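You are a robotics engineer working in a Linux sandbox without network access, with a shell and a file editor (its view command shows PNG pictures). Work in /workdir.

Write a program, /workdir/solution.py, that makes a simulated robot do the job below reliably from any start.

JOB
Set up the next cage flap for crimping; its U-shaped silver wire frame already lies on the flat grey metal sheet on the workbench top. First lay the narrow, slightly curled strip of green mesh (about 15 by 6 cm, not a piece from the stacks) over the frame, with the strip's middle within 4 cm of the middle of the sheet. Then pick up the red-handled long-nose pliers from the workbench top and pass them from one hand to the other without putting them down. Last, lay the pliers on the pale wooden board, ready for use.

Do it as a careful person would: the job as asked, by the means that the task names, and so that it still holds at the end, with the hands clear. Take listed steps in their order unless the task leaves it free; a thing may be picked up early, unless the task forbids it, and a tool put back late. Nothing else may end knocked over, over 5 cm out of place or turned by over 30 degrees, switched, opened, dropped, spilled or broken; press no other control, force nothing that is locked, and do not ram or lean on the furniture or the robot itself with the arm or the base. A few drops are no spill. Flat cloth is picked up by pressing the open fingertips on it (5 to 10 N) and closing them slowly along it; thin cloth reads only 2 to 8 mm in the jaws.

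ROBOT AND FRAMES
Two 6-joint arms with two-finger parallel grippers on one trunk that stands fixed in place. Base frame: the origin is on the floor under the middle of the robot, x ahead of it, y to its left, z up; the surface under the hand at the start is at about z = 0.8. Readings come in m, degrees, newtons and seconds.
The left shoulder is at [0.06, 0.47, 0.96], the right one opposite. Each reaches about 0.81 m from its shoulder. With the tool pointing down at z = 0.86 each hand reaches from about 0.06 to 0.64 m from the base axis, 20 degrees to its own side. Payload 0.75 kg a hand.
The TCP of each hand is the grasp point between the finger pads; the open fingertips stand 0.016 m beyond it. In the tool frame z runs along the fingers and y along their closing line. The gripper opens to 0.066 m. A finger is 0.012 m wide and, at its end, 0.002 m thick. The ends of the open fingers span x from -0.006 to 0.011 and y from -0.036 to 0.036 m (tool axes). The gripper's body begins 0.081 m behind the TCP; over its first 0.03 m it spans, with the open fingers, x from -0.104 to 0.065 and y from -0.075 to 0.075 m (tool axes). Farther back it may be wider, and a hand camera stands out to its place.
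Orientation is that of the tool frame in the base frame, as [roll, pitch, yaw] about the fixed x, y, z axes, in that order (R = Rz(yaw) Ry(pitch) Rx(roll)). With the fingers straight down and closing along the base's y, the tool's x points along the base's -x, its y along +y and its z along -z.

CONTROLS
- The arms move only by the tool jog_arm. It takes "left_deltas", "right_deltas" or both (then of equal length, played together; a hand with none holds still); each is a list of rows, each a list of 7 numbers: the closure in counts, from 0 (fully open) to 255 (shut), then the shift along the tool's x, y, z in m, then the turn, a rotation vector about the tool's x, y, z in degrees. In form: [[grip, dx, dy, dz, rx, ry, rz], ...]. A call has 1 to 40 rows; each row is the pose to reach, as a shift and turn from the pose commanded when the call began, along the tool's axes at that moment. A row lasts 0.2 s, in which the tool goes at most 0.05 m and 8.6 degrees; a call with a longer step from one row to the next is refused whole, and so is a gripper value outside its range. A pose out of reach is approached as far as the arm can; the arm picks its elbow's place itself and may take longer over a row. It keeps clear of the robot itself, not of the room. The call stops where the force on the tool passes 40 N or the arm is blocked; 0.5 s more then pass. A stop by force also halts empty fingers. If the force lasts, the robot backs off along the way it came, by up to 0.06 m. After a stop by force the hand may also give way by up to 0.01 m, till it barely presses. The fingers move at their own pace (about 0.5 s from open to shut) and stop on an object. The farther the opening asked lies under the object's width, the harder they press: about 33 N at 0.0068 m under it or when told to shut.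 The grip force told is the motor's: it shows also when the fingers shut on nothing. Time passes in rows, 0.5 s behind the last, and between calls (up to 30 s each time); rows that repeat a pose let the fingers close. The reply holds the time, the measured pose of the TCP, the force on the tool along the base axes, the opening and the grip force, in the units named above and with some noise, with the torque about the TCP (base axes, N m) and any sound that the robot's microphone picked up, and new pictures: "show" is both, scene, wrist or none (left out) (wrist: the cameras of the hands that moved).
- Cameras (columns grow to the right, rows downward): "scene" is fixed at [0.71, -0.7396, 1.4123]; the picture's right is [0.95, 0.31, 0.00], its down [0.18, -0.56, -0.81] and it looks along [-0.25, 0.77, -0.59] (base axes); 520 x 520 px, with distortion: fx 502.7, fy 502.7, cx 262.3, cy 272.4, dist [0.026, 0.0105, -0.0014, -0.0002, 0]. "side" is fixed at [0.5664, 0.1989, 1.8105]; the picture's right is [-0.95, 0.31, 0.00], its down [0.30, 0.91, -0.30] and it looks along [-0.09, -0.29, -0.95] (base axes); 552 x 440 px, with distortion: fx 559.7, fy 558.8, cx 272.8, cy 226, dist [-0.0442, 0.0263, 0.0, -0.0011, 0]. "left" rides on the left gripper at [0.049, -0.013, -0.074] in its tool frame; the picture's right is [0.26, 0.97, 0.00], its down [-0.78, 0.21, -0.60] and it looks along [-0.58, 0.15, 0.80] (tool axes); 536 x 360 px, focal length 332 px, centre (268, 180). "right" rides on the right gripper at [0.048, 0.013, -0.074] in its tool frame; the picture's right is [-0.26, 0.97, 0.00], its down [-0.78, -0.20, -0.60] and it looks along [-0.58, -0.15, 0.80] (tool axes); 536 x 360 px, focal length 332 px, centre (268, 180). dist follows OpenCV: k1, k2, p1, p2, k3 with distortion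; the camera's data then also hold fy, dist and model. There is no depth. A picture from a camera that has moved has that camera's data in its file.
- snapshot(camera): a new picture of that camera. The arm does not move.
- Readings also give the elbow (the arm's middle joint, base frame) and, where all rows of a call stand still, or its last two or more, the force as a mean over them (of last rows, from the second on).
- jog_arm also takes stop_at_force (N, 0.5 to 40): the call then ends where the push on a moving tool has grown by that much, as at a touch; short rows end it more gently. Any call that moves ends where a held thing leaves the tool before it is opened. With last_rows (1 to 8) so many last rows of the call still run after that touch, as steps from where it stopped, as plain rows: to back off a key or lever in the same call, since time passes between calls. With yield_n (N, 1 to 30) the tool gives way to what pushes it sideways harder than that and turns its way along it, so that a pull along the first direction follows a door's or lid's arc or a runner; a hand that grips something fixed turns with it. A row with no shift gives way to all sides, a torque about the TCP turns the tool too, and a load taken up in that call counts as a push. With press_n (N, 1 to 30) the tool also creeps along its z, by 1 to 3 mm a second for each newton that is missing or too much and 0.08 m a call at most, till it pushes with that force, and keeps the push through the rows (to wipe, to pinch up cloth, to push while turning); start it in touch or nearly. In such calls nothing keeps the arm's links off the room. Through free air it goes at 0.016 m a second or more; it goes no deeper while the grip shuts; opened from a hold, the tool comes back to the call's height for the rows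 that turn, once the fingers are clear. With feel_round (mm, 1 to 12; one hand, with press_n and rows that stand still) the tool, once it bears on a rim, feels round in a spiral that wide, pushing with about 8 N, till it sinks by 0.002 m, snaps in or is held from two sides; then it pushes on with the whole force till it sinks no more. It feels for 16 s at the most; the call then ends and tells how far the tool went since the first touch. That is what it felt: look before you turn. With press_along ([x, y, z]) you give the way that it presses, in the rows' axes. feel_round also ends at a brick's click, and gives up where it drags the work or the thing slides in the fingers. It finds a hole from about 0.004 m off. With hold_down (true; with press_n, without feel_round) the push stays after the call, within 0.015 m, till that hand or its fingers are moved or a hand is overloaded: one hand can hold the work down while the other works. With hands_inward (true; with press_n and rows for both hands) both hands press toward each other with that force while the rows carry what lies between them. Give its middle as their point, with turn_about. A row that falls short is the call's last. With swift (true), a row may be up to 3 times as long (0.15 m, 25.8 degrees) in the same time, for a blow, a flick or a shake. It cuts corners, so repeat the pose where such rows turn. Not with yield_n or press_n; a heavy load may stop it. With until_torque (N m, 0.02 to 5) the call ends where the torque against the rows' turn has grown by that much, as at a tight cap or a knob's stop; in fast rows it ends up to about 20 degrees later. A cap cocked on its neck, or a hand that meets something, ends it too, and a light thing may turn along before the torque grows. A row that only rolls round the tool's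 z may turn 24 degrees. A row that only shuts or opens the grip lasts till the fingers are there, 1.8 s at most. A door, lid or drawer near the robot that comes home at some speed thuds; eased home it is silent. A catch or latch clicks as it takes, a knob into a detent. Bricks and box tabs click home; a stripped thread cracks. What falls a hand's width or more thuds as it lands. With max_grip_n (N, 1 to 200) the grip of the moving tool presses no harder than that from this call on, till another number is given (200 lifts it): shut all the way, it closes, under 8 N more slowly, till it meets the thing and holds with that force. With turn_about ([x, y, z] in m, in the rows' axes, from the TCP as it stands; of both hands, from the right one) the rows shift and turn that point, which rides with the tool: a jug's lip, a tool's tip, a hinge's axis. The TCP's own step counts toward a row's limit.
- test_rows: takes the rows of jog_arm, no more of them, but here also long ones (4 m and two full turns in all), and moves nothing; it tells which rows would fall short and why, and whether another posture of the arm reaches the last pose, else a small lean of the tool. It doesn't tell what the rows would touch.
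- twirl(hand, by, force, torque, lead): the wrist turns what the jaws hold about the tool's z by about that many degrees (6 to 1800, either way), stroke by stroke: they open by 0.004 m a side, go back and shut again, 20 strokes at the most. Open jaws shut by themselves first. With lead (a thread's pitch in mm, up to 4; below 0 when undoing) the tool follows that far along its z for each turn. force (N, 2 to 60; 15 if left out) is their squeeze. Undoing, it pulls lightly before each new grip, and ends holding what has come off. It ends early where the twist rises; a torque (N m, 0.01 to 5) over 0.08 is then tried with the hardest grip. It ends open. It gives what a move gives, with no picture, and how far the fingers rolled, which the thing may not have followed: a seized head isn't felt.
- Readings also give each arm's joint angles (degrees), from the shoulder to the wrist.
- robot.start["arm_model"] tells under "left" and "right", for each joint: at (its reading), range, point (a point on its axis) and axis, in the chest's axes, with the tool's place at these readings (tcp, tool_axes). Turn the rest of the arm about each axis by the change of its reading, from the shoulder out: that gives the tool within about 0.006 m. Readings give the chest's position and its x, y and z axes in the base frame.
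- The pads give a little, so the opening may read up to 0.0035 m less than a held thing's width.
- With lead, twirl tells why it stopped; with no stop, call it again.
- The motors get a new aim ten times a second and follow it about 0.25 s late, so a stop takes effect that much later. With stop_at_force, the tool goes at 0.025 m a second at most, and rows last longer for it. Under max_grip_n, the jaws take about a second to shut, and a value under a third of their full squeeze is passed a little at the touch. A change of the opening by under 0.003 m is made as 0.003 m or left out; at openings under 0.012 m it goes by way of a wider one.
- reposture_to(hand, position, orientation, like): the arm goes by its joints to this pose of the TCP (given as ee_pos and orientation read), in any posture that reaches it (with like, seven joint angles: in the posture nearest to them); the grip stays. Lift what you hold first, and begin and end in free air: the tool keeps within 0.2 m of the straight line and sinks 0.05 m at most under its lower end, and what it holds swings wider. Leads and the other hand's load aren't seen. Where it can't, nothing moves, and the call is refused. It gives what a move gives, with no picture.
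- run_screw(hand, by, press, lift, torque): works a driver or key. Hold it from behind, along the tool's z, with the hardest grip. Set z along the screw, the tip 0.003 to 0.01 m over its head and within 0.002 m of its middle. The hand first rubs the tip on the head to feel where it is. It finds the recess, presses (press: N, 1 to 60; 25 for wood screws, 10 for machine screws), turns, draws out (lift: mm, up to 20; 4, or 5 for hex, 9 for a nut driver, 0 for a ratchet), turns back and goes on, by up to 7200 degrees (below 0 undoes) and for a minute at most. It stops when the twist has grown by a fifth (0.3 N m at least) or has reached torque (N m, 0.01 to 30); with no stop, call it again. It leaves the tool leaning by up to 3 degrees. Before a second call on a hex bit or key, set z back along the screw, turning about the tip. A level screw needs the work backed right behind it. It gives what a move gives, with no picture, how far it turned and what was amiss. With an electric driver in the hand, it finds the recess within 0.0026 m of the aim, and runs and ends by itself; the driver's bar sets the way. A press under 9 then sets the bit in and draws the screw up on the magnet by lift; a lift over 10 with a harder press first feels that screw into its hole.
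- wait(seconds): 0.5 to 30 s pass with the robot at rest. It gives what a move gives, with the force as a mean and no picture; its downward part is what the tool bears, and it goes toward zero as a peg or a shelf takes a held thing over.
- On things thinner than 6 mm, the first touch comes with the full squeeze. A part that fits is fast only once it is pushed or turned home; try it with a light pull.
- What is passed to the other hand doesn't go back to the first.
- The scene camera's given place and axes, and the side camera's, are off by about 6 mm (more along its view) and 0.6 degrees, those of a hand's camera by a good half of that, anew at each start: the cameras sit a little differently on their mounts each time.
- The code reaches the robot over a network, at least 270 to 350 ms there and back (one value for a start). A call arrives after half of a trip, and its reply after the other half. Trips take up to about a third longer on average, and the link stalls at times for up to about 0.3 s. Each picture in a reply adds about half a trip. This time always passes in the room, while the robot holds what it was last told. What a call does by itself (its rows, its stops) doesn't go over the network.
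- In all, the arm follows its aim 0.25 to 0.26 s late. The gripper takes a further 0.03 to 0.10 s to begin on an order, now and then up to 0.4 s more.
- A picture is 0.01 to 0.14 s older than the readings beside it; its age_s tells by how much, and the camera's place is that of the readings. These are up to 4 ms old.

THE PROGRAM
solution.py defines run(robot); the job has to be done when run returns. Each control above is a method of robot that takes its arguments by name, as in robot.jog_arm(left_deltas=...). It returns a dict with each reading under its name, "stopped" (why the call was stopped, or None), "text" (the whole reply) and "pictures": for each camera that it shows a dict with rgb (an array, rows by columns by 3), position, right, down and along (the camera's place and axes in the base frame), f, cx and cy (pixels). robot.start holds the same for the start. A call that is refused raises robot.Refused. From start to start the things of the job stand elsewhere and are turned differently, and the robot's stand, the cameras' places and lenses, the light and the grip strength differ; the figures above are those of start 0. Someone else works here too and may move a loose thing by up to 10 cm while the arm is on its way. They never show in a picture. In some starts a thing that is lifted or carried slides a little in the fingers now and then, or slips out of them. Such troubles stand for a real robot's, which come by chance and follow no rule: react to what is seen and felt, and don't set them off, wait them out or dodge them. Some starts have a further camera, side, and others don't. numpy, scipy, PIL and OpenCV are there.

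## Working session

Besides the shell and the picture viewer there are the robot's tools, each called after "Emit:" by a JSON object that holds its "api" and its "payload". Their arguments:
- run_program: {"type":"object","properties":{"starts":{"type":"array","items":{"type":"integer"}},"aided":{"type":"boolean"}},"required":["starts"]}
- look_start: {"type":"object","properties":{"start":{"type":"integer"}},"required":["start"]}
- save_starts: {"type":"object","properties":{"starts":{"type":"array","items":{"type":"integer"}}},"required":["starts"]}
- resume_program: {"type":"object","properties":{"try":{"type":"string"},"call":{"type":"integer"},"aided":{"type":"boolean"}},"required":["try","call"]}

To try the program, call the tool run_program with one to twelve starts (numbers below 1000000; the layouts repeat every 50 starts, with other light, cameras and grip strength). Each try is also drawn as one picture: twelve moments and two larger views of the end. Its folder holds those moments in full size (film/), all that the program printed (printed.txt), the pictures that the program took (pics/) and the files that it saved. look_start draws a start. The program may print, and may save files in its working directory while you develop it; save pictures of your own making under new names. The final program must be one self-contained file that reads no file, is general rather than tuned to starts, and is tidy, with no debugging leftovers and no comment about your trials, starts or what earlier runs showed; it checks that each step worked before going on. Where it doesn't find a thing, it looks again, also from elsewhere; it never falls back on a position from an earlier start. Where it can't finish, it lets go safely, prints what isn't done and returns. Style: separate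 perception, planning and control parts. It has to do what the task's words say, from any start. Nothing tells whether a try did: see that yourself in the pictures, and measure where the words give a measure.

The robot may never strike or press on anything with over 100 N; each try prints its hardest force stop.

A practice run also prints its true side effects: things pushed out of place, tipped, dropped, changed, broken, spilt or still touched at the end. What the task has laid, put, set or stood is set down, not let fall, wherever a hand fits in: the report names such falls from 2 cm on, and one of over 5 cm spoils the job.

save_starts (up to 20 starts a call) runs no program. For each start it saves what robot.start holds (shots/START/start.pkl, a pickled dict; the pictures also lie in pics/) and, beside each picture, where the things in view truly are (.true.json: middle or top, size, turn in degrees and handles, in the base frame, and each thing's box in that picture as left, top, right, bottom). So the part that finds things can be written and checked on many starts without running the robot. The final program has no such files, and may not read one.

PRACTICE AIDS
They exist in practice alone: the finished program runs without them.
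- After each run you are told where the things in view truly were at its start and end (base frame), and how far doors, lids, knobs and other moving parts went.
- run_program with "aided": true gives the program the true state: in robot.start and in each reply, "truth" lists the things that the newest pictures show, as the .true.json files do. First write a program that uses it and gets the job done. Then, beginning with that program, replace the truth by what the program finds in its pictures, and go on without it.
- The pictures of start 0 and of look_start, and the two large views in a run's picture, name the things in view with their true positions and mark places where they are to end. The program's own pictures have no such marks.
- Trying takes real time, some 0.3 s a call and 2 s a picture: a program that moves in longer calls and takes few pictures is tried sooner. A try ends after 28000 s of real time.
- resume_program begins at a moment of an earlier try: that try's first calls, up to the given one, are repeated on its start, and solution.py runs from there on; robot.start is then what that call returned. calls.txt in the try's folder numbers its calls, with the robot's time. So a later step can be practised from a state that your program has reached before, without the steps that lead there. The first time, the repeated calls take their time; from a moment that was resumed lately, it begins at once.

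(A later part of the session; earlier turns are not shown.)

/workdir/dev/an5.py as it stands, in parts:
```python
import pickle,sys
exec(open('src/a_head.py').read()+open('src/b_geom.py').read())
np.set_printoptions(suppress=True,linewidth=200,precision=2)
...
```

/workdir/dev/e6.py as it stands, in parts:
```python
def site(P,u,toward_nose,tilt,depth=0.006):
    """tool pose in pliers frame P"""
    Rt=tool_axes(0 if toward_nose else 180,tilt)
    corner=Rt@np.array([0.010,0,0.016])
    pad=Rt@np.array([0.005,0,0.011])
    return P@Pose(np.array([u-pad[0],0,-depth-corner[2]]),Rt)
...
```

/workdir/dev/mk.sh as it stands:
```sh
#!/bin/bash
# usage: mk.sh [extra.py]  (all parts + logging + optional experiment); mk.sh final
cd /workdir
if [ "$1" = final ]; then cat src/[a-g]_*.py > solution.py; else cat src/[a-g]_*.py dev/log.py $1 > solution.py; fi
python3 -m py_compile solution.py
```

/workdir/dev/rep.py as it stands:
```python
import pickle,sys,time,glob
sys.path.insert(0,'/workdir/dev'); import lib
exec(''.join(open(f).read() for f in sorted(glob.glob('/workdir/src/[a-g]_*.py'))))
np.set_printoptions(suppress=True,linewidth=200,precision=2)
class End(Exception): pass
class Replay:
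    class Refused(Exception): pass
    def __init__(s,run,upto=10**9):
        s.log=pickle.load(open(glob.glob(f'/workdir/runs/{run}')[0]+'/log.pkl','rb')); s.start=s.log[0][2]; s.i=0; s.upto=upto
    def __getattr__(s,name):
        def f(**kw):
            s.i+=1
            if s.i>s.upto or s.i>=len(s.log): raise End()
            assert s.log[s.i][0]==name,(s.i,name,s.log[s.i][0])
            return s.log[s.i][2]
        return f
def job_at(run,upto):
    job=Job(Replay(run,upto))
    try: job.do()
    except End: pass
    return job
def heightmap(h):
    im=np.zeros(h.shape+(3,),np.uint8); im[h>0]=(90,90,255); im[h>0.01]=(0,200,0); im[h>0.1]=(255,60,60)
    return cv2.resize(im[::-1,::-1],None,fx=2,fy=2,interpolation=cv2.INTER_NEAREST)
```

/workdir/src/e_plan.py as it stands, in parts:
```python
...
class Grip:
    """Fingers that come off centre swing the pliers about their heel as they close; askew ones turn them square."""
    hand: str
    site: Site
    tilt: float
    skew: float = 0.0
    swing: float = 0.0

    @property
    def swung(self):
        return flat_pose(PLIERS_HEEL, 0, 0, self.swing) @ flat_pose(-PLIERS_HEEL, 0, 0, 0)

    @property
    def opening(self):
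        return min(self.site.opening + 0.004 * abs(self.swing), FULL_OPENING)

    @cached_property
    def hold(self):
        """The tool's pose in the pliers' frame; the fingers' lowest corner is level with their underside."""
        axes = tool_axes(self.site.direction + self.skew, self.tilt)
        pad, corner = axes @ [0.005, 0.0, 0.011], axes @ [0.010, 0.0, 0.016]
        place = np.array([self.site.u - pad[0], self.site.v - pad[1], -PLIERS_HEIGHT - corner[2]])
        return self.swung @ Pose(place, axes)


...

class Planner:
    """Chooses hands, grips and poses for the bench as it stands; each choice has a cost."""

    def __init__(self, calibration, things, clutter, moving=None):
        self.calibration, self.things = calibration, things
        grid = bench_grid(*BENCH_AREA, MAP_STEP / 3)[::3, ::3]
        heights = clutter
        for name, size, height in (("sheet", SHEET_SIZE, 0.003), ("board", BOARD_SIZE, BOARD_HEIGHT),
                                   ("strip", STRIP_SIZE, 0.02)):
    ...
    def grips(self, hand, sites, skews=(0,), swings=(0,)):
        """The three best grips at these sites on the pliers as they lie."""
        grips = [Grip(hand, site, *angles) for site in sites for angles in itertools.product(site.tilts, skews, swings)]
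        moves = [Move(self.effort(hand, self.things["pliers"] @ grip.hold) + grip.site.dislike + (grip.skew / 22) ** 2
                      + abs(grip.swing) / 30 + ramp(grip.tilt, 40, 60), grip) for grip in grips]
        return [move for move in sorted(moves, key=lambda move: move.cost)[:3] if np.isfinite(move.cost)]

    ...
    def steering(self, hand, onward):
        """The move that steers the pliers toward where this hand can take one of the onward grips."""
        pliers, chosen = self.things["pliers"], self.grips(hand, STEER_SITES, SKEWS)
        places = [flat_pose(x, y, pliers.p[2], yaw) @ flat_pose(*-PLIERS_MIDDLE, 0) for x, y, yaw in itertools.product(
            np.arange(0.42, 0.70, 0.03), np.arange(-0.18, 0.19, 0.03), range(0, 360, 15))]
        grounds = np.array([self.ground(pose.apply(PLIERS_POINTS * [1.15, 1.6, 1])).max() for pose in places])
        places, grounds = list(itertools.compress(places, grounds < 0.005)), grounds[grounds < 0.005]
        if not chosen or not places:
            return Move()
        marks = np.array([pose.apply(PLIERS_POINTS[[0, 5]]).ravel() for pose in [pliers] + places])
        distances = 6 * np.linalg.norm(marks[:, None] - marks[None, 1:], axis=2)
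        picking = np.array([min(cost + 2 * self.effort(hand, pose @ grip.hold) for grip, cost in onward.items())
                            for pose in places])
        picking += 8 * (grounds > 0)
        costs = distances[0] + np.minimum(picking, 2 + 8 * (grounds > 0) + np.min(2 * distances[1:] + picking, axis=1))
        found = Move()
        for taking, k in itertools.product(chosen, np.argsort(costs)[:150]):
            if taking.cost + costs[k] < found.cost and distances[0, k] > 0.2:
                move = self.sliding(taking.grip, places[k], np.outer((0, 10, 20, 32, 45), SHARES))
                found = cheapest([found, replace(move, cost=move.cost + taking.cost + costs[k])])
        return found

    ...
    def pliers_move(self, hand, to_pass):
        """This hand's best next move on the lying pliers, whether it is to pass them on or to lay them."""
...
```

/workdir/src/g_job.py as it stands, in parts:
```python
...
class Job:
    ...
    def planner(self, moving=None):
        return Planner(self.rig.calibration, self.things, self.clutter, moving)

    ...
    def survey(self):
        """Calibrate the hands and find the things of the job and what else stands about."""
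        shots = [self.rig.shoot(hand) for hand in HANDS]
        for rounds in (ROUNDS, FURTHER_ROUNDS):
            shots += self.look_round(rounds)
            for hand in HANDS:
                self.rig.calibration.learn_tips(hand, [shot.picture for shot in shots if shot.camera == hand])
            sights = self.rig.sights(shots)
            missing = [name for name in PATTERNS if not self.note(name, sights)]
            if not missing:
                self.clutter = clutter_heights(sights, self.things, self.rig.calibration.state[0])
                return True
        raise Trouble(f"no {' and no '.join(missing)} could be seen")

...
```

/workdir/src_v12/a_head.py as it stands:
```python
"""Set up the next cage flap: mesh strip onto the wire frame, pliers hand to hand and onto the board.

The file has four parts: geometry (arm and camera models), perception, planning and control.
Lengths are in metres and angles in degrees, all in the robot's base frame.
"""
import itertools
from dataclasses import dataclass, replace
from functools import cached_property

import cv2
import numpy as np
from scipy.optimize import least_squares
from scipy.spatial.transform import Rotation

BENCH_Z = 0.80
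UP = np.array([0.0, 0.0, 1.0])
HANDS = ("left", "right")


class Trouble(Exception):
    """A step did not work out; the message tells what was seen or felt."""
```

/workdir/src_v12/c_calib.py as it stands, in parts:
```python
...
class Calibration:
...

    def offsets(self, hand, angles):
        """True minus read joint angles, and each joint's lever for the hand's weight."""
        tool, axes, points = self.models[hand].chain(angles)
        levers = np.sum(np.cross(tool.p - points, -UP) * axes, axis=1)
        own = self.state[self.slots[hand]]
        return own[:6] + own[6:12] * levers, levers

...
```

View /workdir/m1.png

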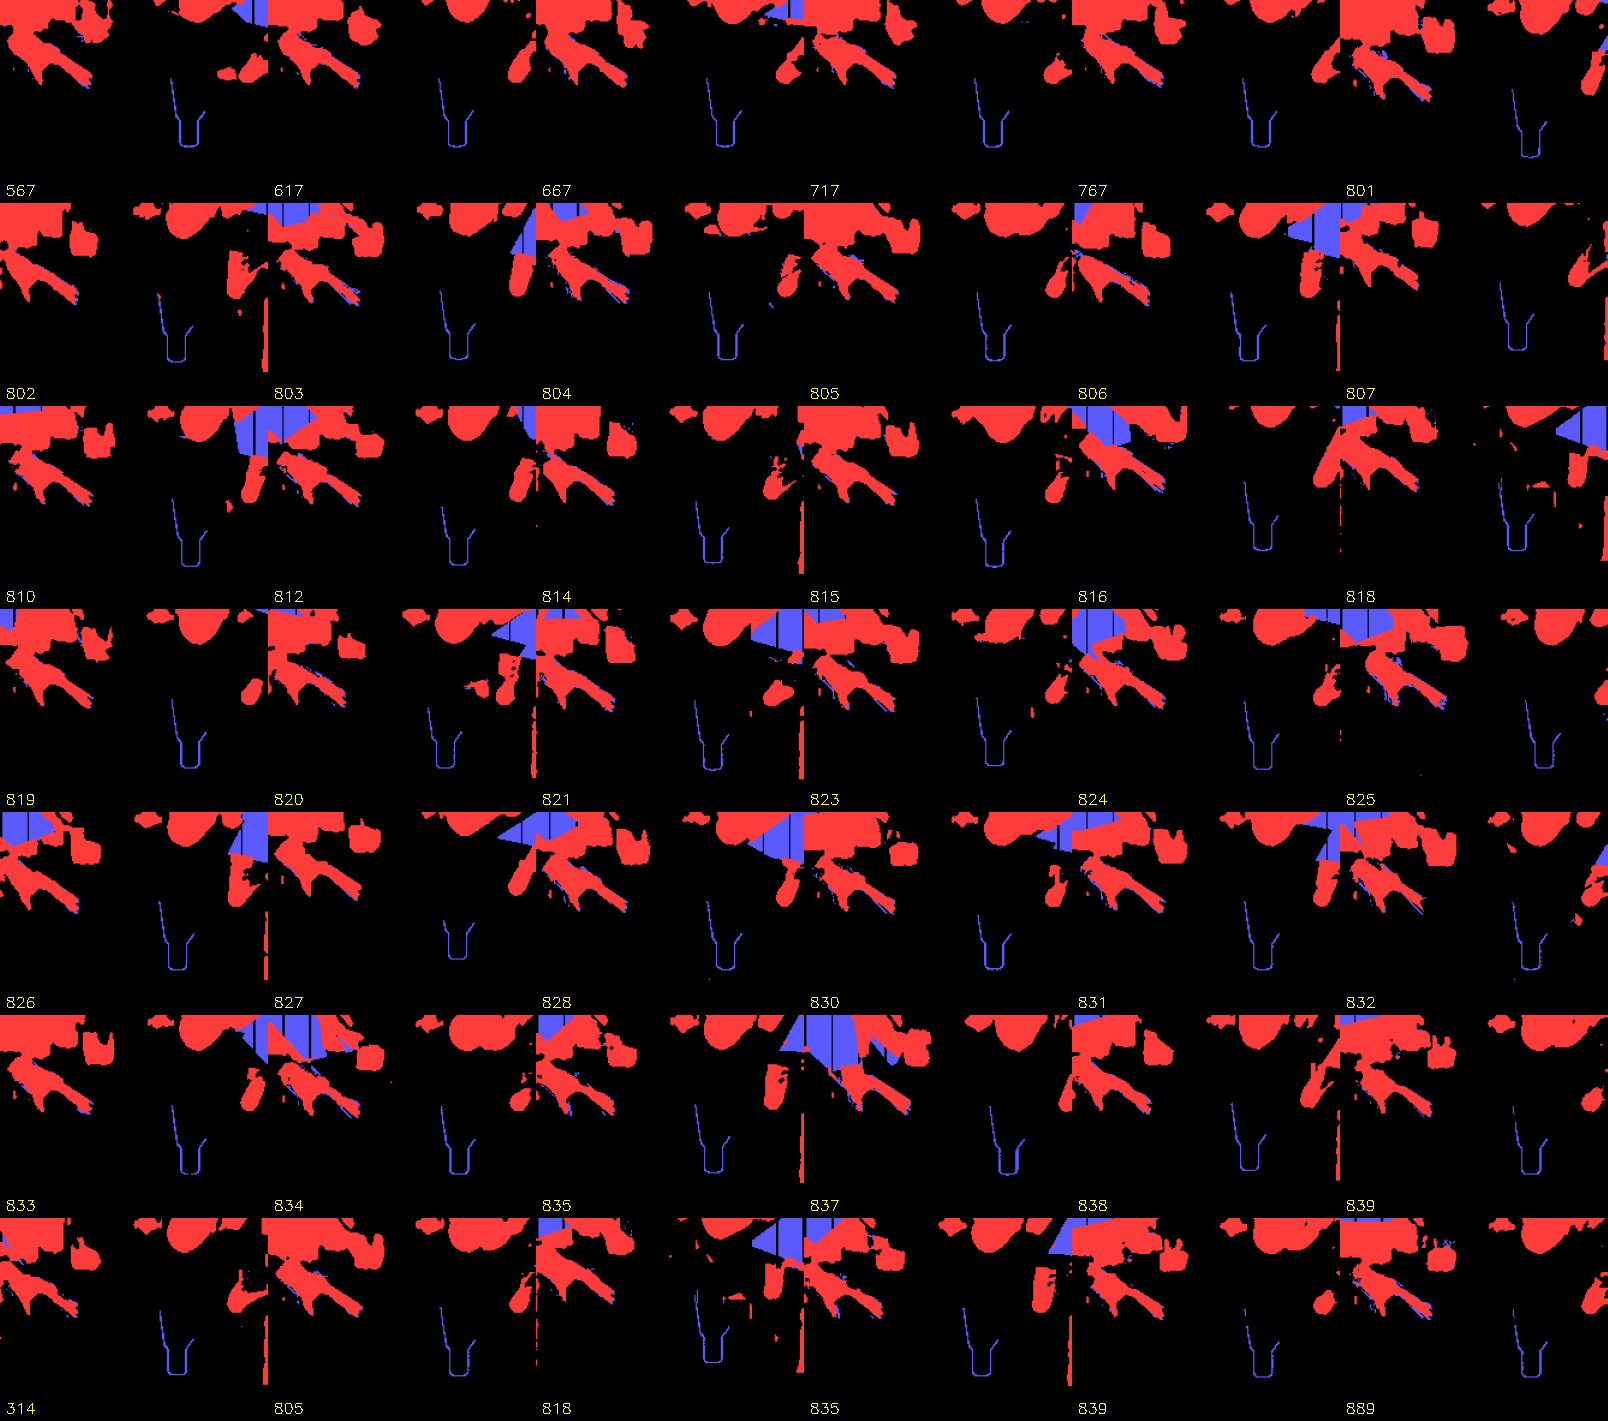

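```bash
cd /workdir; python3 - <<'E'
def edit(p,pairs):
    s=open(p).read()
    for a,b in pairs:
        assert s.count(a)==1,a
        s=s.replace(a,b)
    open(p,'w').write(s)
edit('src/a_head.py',[("from scipy.spatial.transform","from scipy.spatial.distance import cdist\nfrom scipy.spatial.transform")])
edit('src/e_plan.py',[('''        places, grounds = list(itertools.compress(places, grounds < 0.005)), grounds[grounds < 0.005]
''','''        places, roughness = list(itertools.compress(places, grounds < 0.005)), 8 * (grounds[grounds < 0.005] > 0)
'''),('''        distances = 6 * np.linalg.norm(marks[:, None] - marks[None, 1:], axis=2)
''','''        distances = 6 * cdist(marks, marks[1:])
'''),('''        picking += 8 * (grounds > 0)
        costs = distances[0] + np.minimum(picking, 2 + 8 * (grounds > 0) + np.min(2 * distances[1:] + picking, axis=1))
''','''        by_way_of = 2 + np.min(2 * distances[1:] + roughness + picking, axis=1)
        costs = distances[0] + roughness + np.minimum(picking, by_way_of)
'''),('''        """The move that steers the pliers toward where this hand can take one of the onward grips."""
''','''        """The move that steers the pliers toward where this hand can take one of the onward grips.

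        Places on low things, such as wires, are a last resort.
        """
''')])
edit('src/c_calib.py',[('''    def offsets(self, hand, angles):
''','''    @property
    def first_seam_y(self):
        return self.state[0]

    def offsets(self, hand, angles):
''')])
edit('src/g_job.py',[("self.rig.calibration.state[0]","self.rig.calibration.first_seam_y")])
E
sed -n '/def steering/,/return found/p' src/e_plan.py
cat > dev/an63.py <<'E'
exec(open('/workdir/dev/rep.py').read())
def fm(m): return (round(m.cost,1),m.grip and (m.grip.hand,m.grip.site.u,m.grip.tilt),m.goal and (m.goal.p.round(2).tolist(),round(m.goal.yaw)))
job=job_at('084_start889',56); t=time.time(); print(fm(job.planner().pliers_move('left',True)),time.time()-t)
_c=clutter_heights
clutter_heights=lambda s,t,y:_c(s,t,y+0.05)
job=job_at('084_start889',56); t=time.time(); print(fm(job.planner().pliers_move('left',True)),time.time()-t)
E
python3 dev/an63.py; timeout 400 python3 dev/plan.py "range(1,40)" 2>&1 | grep -v "^\s*\[" | cut -c1-220
```

```text
    def steering(self, hand, onward):
        """The move that steers the pliers toward where this hand can take one of the onward grips.

        Places on low things, such as wires, are a last resort.
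        """
        pliers, chosen = self.things["pliers"], self.grips(hand, STEER_SITES, SKEWS)
        places = [flat_pose(x, y, pliers.p[2], yaw) @ flat_pose(*-PLIERS_MIDDLE, 0) for x, y, yaw in itertools.product(
            np.arange(0.42, 0.70, 0.03), np.arange(-0.18, 0.19, 0.03), range(0, 360, 15))]
        grounds = np.array([self.ground(pose.apply(PLIERS_POINTS * [1.15, 1.6, 1])).max() for pose in places])
        places, roughness = list(itertools.compress(places, grounds < 0.005)), 8 * (grounds[grounds < 0.005] > 0)
        if not chosen or not places:
            return Move()
        marks = np.array([pose.apply(PLIERS_POINTS[[0, 5]]).ravel() for pose in [pliers] + places])
        distances = 6 * cdist(marks, marks[1:])
        picking = np.array([min(cost + 2 * self.effort(hand, pose @ grip.hold) for grip, cost in onward.items())
                            for pose in places])
        by_way_of = 2 + np.min(2 * distances[1:] + roughness + picking, axis=1)
        costs = distances[0] + roughness + np.minimum(picking, by_way_of)
        found = Move()
        for taking, k in itertools.product(chosen, np.argsort(costs)[:150]):
            if taking.cost + costs[k] < found.cost and distances[0, k] > 0.2:
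                move = self.sliding(taking.grip, places[k], np.outer((0, 10, 20, 32, 45), SHARES))
                found = cheapest([found, replace(move, cost=move.cost + taking.cost + costs[k])])
        return found
(np.float64(6.2), ('left', -0.086, 44), ([0.47, 0.1, 0.81], 30)) 2.347942352294922
(np.float64(inf), ('left', -0.043, 32), None) 4.336564064025879
 1 sr | r END t44 k0.0 s0 e27 p55 c2.4 || t44 lay 1.2 e125 m26 1s
 2 sr | r END t56 k0.0 s0 e33 p40 c2.2 || t44 lay 1.0 e122 m44 13s
 3 sr | l END t38 k0.0 s0 e62 p29 c4.8 || t51 lay 1.4 e38 m31 RIGHT .....XX. board [0.35, 0.19] 88 5s
 4 sr | r NECK t51 k0.0 s0 e31 p33 c2.2 || t44 lay 1.1 e129 m44 1s
 5 sr | r END t44 k0.0 s0 e59 p42 c1.1 || t44 lay 1.0 e121 m44 1s
 6 sr | l NECK t44 k0.0 s0 e52 p21 c1.8 || t44 lay 1.5 e37 m25 RIGHT .....XX. board [0.36, 0.23] -86 2s
 7 sr | l 11 t38 k30 s0 e37 p39 c6.5 ->7cm +51 t38 | l NECK t44 k0.0 s0 e43 p32 c1.5 || t44 lay 1.4 e40 m25 RIGHT .....XX. board [0.4, 0.23] 78 4s
 8 sr | l 11 t54 k-20 s0 e30 p26 c7.4 ->12cm -18 t54 | l NECK t44 k0.0 s0 e46 p40 c2.3 || t44 lay 2.2 e36 m10 RIGHT .....XX. board [0.38, 0.2] 0 3s
 9 sr | l 11 t57 k0 s0 e27 p17 c6.7 ->12cm +14 t37 | l NECK t44 k0.0 s0 e44 p34 c1.0 || t44 lay 0.9 e45 m44 RIGHT ........ board [0.35, 0.16] 96 4s
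10 sr | r END t44 k0.0 s0 e37 p41 c1.4 || t44 lay 1.1 e118 m26 1s
11 sr | l 27 t57 k0 s10 e31 p15 c12.8 ->6cm +10 t49
 | l 11 t44 k0 s0 e40 p27 c4.0 ->7cm +11 t34 | l NECK t44 k0.0 s0 e43 p32 c1.4 || t44 lay 1.3 e36 m26 RIGHT .....XX. board [0.35, 0.24] 82 4s
12 sr | r NECK t51 k0.0 s0 e29 p23 c2.5 || t44 lay 1.1 e114 m44 1s
13 sr | r 11 t54 k0 s0 e32 p18 c5.5 ->11cm -29 t54 | r NECK t44 k0.0 s0 e46 p29 c1.0 || t44 lay 0.9 e93 m44 3s
14 sr | r 11 t54 k-10 s0 e37 p28 c5.1 ->14cm +3 t54 | r NECK t44 k0.0 s0 e46 p44 c1.3 || t44 lay 1.2 e122 m44 8s
15 sr | r 11 t50 k10 s0 e41 p37 c3.8 ->6cm +18 t50 | r NECK t44 k0.0 s0 e45 p25 c1.0 || t44 lay 0.9 e104 m44 3s
16 sr | r NECK t44 k0.0 s0 e38 p32 c1.2 || t44 lay 0.9 e99 m44 1s
17 sr | r 43 t57 k0 s5 e28 p16 c14.8 ->6cm +5 t49
 | r 11 t50 k0 s0 e37 p20 c4.6 ->8cm -17 t40 | r NECK t44 k0.0 s0 e42 p26 c1.1 || t44 lay 0.9 e99 m44 3s
18 sr | r -86 t44 k-10 s0 e36 p42 c3.6 ->2cm -21 t44 | r END t44 k0.0 s0 e52 p29 c1.2 || t44 lay 1.1 e127 m44 4s
19 sr | r 19 t57 k0 s0 e28 p18 c7.7 ->12cm -14 t57 | r NECK t44 k0.0 s0 e45 p25 c1.0 || t44 lay 0.9 e104 m44 3s
20 sr | r END t44 k0.0 s0 e51 p33 c1.0 || t44 lay 0.9 e109 m44 3s
21 sr | r END t44 k0.0 s0 e77 p17 c1.5 || t44 lay 0.9 e109 m44 1s
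22 sr | r 35 t57 k0 s0 e28 p18 c13.2 ->6cm +0 t49
 | r 11 t44 k0 s0 e32 p31 c4.5 ->7cm -26 t44 | r NECK t44 k0.0 s0 e42 p26 c1.4 || t44 lay 1.3 e130 m26 3s
23 sr | r 11 t44 k10 s0 e38 p32 c3.7 ->5cm +7 t44 | r NECK t44 k0.0 s0 e42 p26 c1.2 || t44 lay 1.1 e127 m44 2s
24 sr | l -86 t44 k20 s0 e33 p41 c8.4 ->3cm +38 t44 | l END t44 k0.0 s0 e42 p25 c2.0 || t44 lay 1.9 e31 m31 RIGHT .XX..XX. board [0.35, 0.19] -97 8s
25 sr | r NECK t44 k0.0 s0 e38 p49 c1.2 || t44 lay 0.9 e93 m44 1s
26 sr | r END t44 k0.0 s0 e53 p40 c1.6 || t44 lay 1.5 e133 m33 1s
27 sr | r NECK t51 k0.0 s0 e26 p45 c2.6 || t44 lay 0.9 e99 m44 1s
28 sr | r 11 t44 k10 s0 e38 p36 c3.6 ->5cm +14 t44 | r NECK t44 k0.0 s0 e42 p26 c1.1 || t44 lay 0.9 e104 m44 2s
29 sr | r 19 t57 k20 s0 e27 p17 c8.8 ->12cm -5 t57 | r NECK t44 k0.0 s0 e42 p29 c1.1 || t44 lay 0.9 e88 m44 2s
30 sr | r NECK t51 k0.0 s0 e41 p21 c1.8 || t44 lay 1.1 e128 m44 1s
31 sr | r 11 t50 k-10 s0 e36 p45 c4.2 ->6cm -28 t50 | r NECK t44 k0.0 s0 e43 p38 c1.1 || t44 lay 0.9 e104 m44 8s
32 sr | l NECK t44 k0.0 s0 e32 p41 c3.4 || t44 lay 0.9 e53 m44 RIGHT ........ board [0.3, 0.2] -91 6s
33 sr | r END t44 k0.0 s0 e48 p66 c1.2 || t44 lay 1.1 e122 m26 1s
34 sr | r 11 t57 k30 s0 e30 p56 c7.0 ->8cm +46 t57 | r NECK t44 k0.0 s0 e48 p31 c1.1 || t44 lay 1.0 e117 m44 4s
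35 sr | l 11 t44 k0 s0 e43 p37 c3.3 ->6cm -7 t44 | l NECK t44 k0.0 s0 e46 p40 c1.0 || t44 lay 0.9 e47 m44 RIGHT ........ board [0.31, 0.24] -120 3s
36 sr | r 28 t57 k-10 s-10 e28 p24 c13.5 NUDGE ->1cm -10 t57 | r 19 t57 k-20 s0 e28 p17 c9.0 ->13cm -14 t37 | r NECK t44 k0.0 s0 e43 p32 c1.1 || t44 lay 0.9 e99 m44 3s
37 sr | r 11 t50 k-20 s0 e41 p44 c4.5 ->6cm -29 t50 | r NECK t44 k0.0 s0 e42 p45 c1.1 || t44 lay 0.9 e114 m44 4s
38 sr | r -86+ t50 k-30 s0 e37 p52 c7.7 ->4cm -58 t40 | r END t44 k0.0 s0 e61 p26 c1.0 || t44 lay 0.9 e109 m44 2s
39 sr | l -86 t38 k0 s0 e31 p38 c7.7 ->28cm +98 t18 | l NECK t44 k0.0 s0 e71 p57 c2.1 || t44 lay 2.0 e29 m29 RIGHT .....XX. board [0.33, 0.27] 70 8s
```

```bash
cd /workdir; cat > dev/an63.py <<'E'
exec(open('/workdir/dev/rep.py').read())
_c=clutter_heights
clutter_heights=lambda s,t,y:_c(s,t,y+0.05)
job=job_at('084_start889',56)
_s=Planner.sliding; calls=[]
def sl(self,g,goal,r):
    m=_s(self,g,goal,r); calls.append((goal.p[:2].round(2).tolist(),round(goal.yaw),round(m.cost,1))); return m
Planner.sliding=sl
print(job.planner().pliers_move('left',True).cost,len(calls)); print(calls[:150:6])
src=open('/workdir/src/e_plan.py').read().replace('[:150]','[:1500]'); 
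import re
exec(src[src.index('class Planner'):]); t=time.time(); m=job.planner().pliers_move('left',True); print(m.cost,m.goal and (m.goal.p,m.goal.yaw),time.time()-t)
E
python3 dev/an63.py
```

```text
inf 450
[([0.55, 0.07], 165, inf), ([0.46, 0.09], 180, inf), ([0.54, 0.02], 90, inf), ([0.4, 0.01], 165, inf), ([0.56, 0.02], 105, inf), ([0.55, 0.08], 135, inf), ([0.52, 0.1], 150, inf), ([0.59, 0.05], 105, inf), ([0.61, 0.05], 135, inf), ([0.59, 0.08], 120, inf), ([0.55, 0.02], -150, inf), ([0.49, -0.01], -165, inf), ([0.59, -0.01], 105, inf), ([0.55, 0.01], 165, inf), ([0.55, 0.01], -135, inf), ([0.58, -0.01], -165, inf), ([0.61, 0.02], -150, inf), ([0.63, 0.02], 90, inf), ([0.55, -0.01], -150, inf), ([0.49, -0.05], 165, inf), ([0.61, -0.01], 75, inf), ([0.46, -0.05], 165, inf), ([0.64, 0.08], 135, inf), ([0.55, 0.02], 60, inf), ([0.59, 0.01], -105, inf)]
9.078249578232244 (array([ 0.65, -0.01,  0.81]), -30.00000000000003) 5.6931657791137695
```

```bash
cd /workdir; timeout 280 python3 dev/plan.py "range(1,40)" 2>&1 | grep -v "^\s*\[" > /tmp/before.txt; sed -i 's/np.argsort(costs)\[:150\]/np.argsort(costs)/' src/e_plan.py; timeout 290 python3 dev/plan.py "range(1,40)" 2>&1 | grep -v "^\s*\[" > /tmp/after.txt; diff <(sed 's/ [0-9]*s$//' /tmp/before.txt) <(sed 's/ [0-9]*s$//' /tmp/after.txt) | cut -c1-230; grep -o " [0-9]*s$" /tmp/after.txt | tr -d '\n'; wc -l /tmp/before.txt /tmp/after.txt
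```

```text
42c42
< 39 sr | l -86 t38 k0 s0 e31 p38 c7.7 ->28cm +98 t18 | l NECK t44 k0.0 s0 e71 p57 c2.1 || t44 lay 2.0 e29 m29 RIGHT .....XX. board [0.33, 0.27] 70
---
> 39 sr | l -86 t44 k10 s0 e40 p28 c6.8 ->30cm +83 t44 | l NECK t44 k0.0 s0 e69 p66 c2.1 || t44 lay 2.0 e29 m29 RIGHT .....XX. board [0.33, 0.27] 70
 1s 15s 4s 1s 1s 2s 4s 3s 4s 1s 4s 1s 3s 9s 3s 1s 2s 3s 3s 3s 1s 3s 2s 8s 1s 1s 1s 2s 2s 1s 9s 7s 1s 4s 3s 3s 4s 2s 6s  42 /tmp/before.txt
  42 /tmp/after.txt
  84 total
```

```bash
cd /workdir; dev/mk.sh; awk 'length>121' src/*.py; cp -r src src_v13
```

```text
(no output)
```

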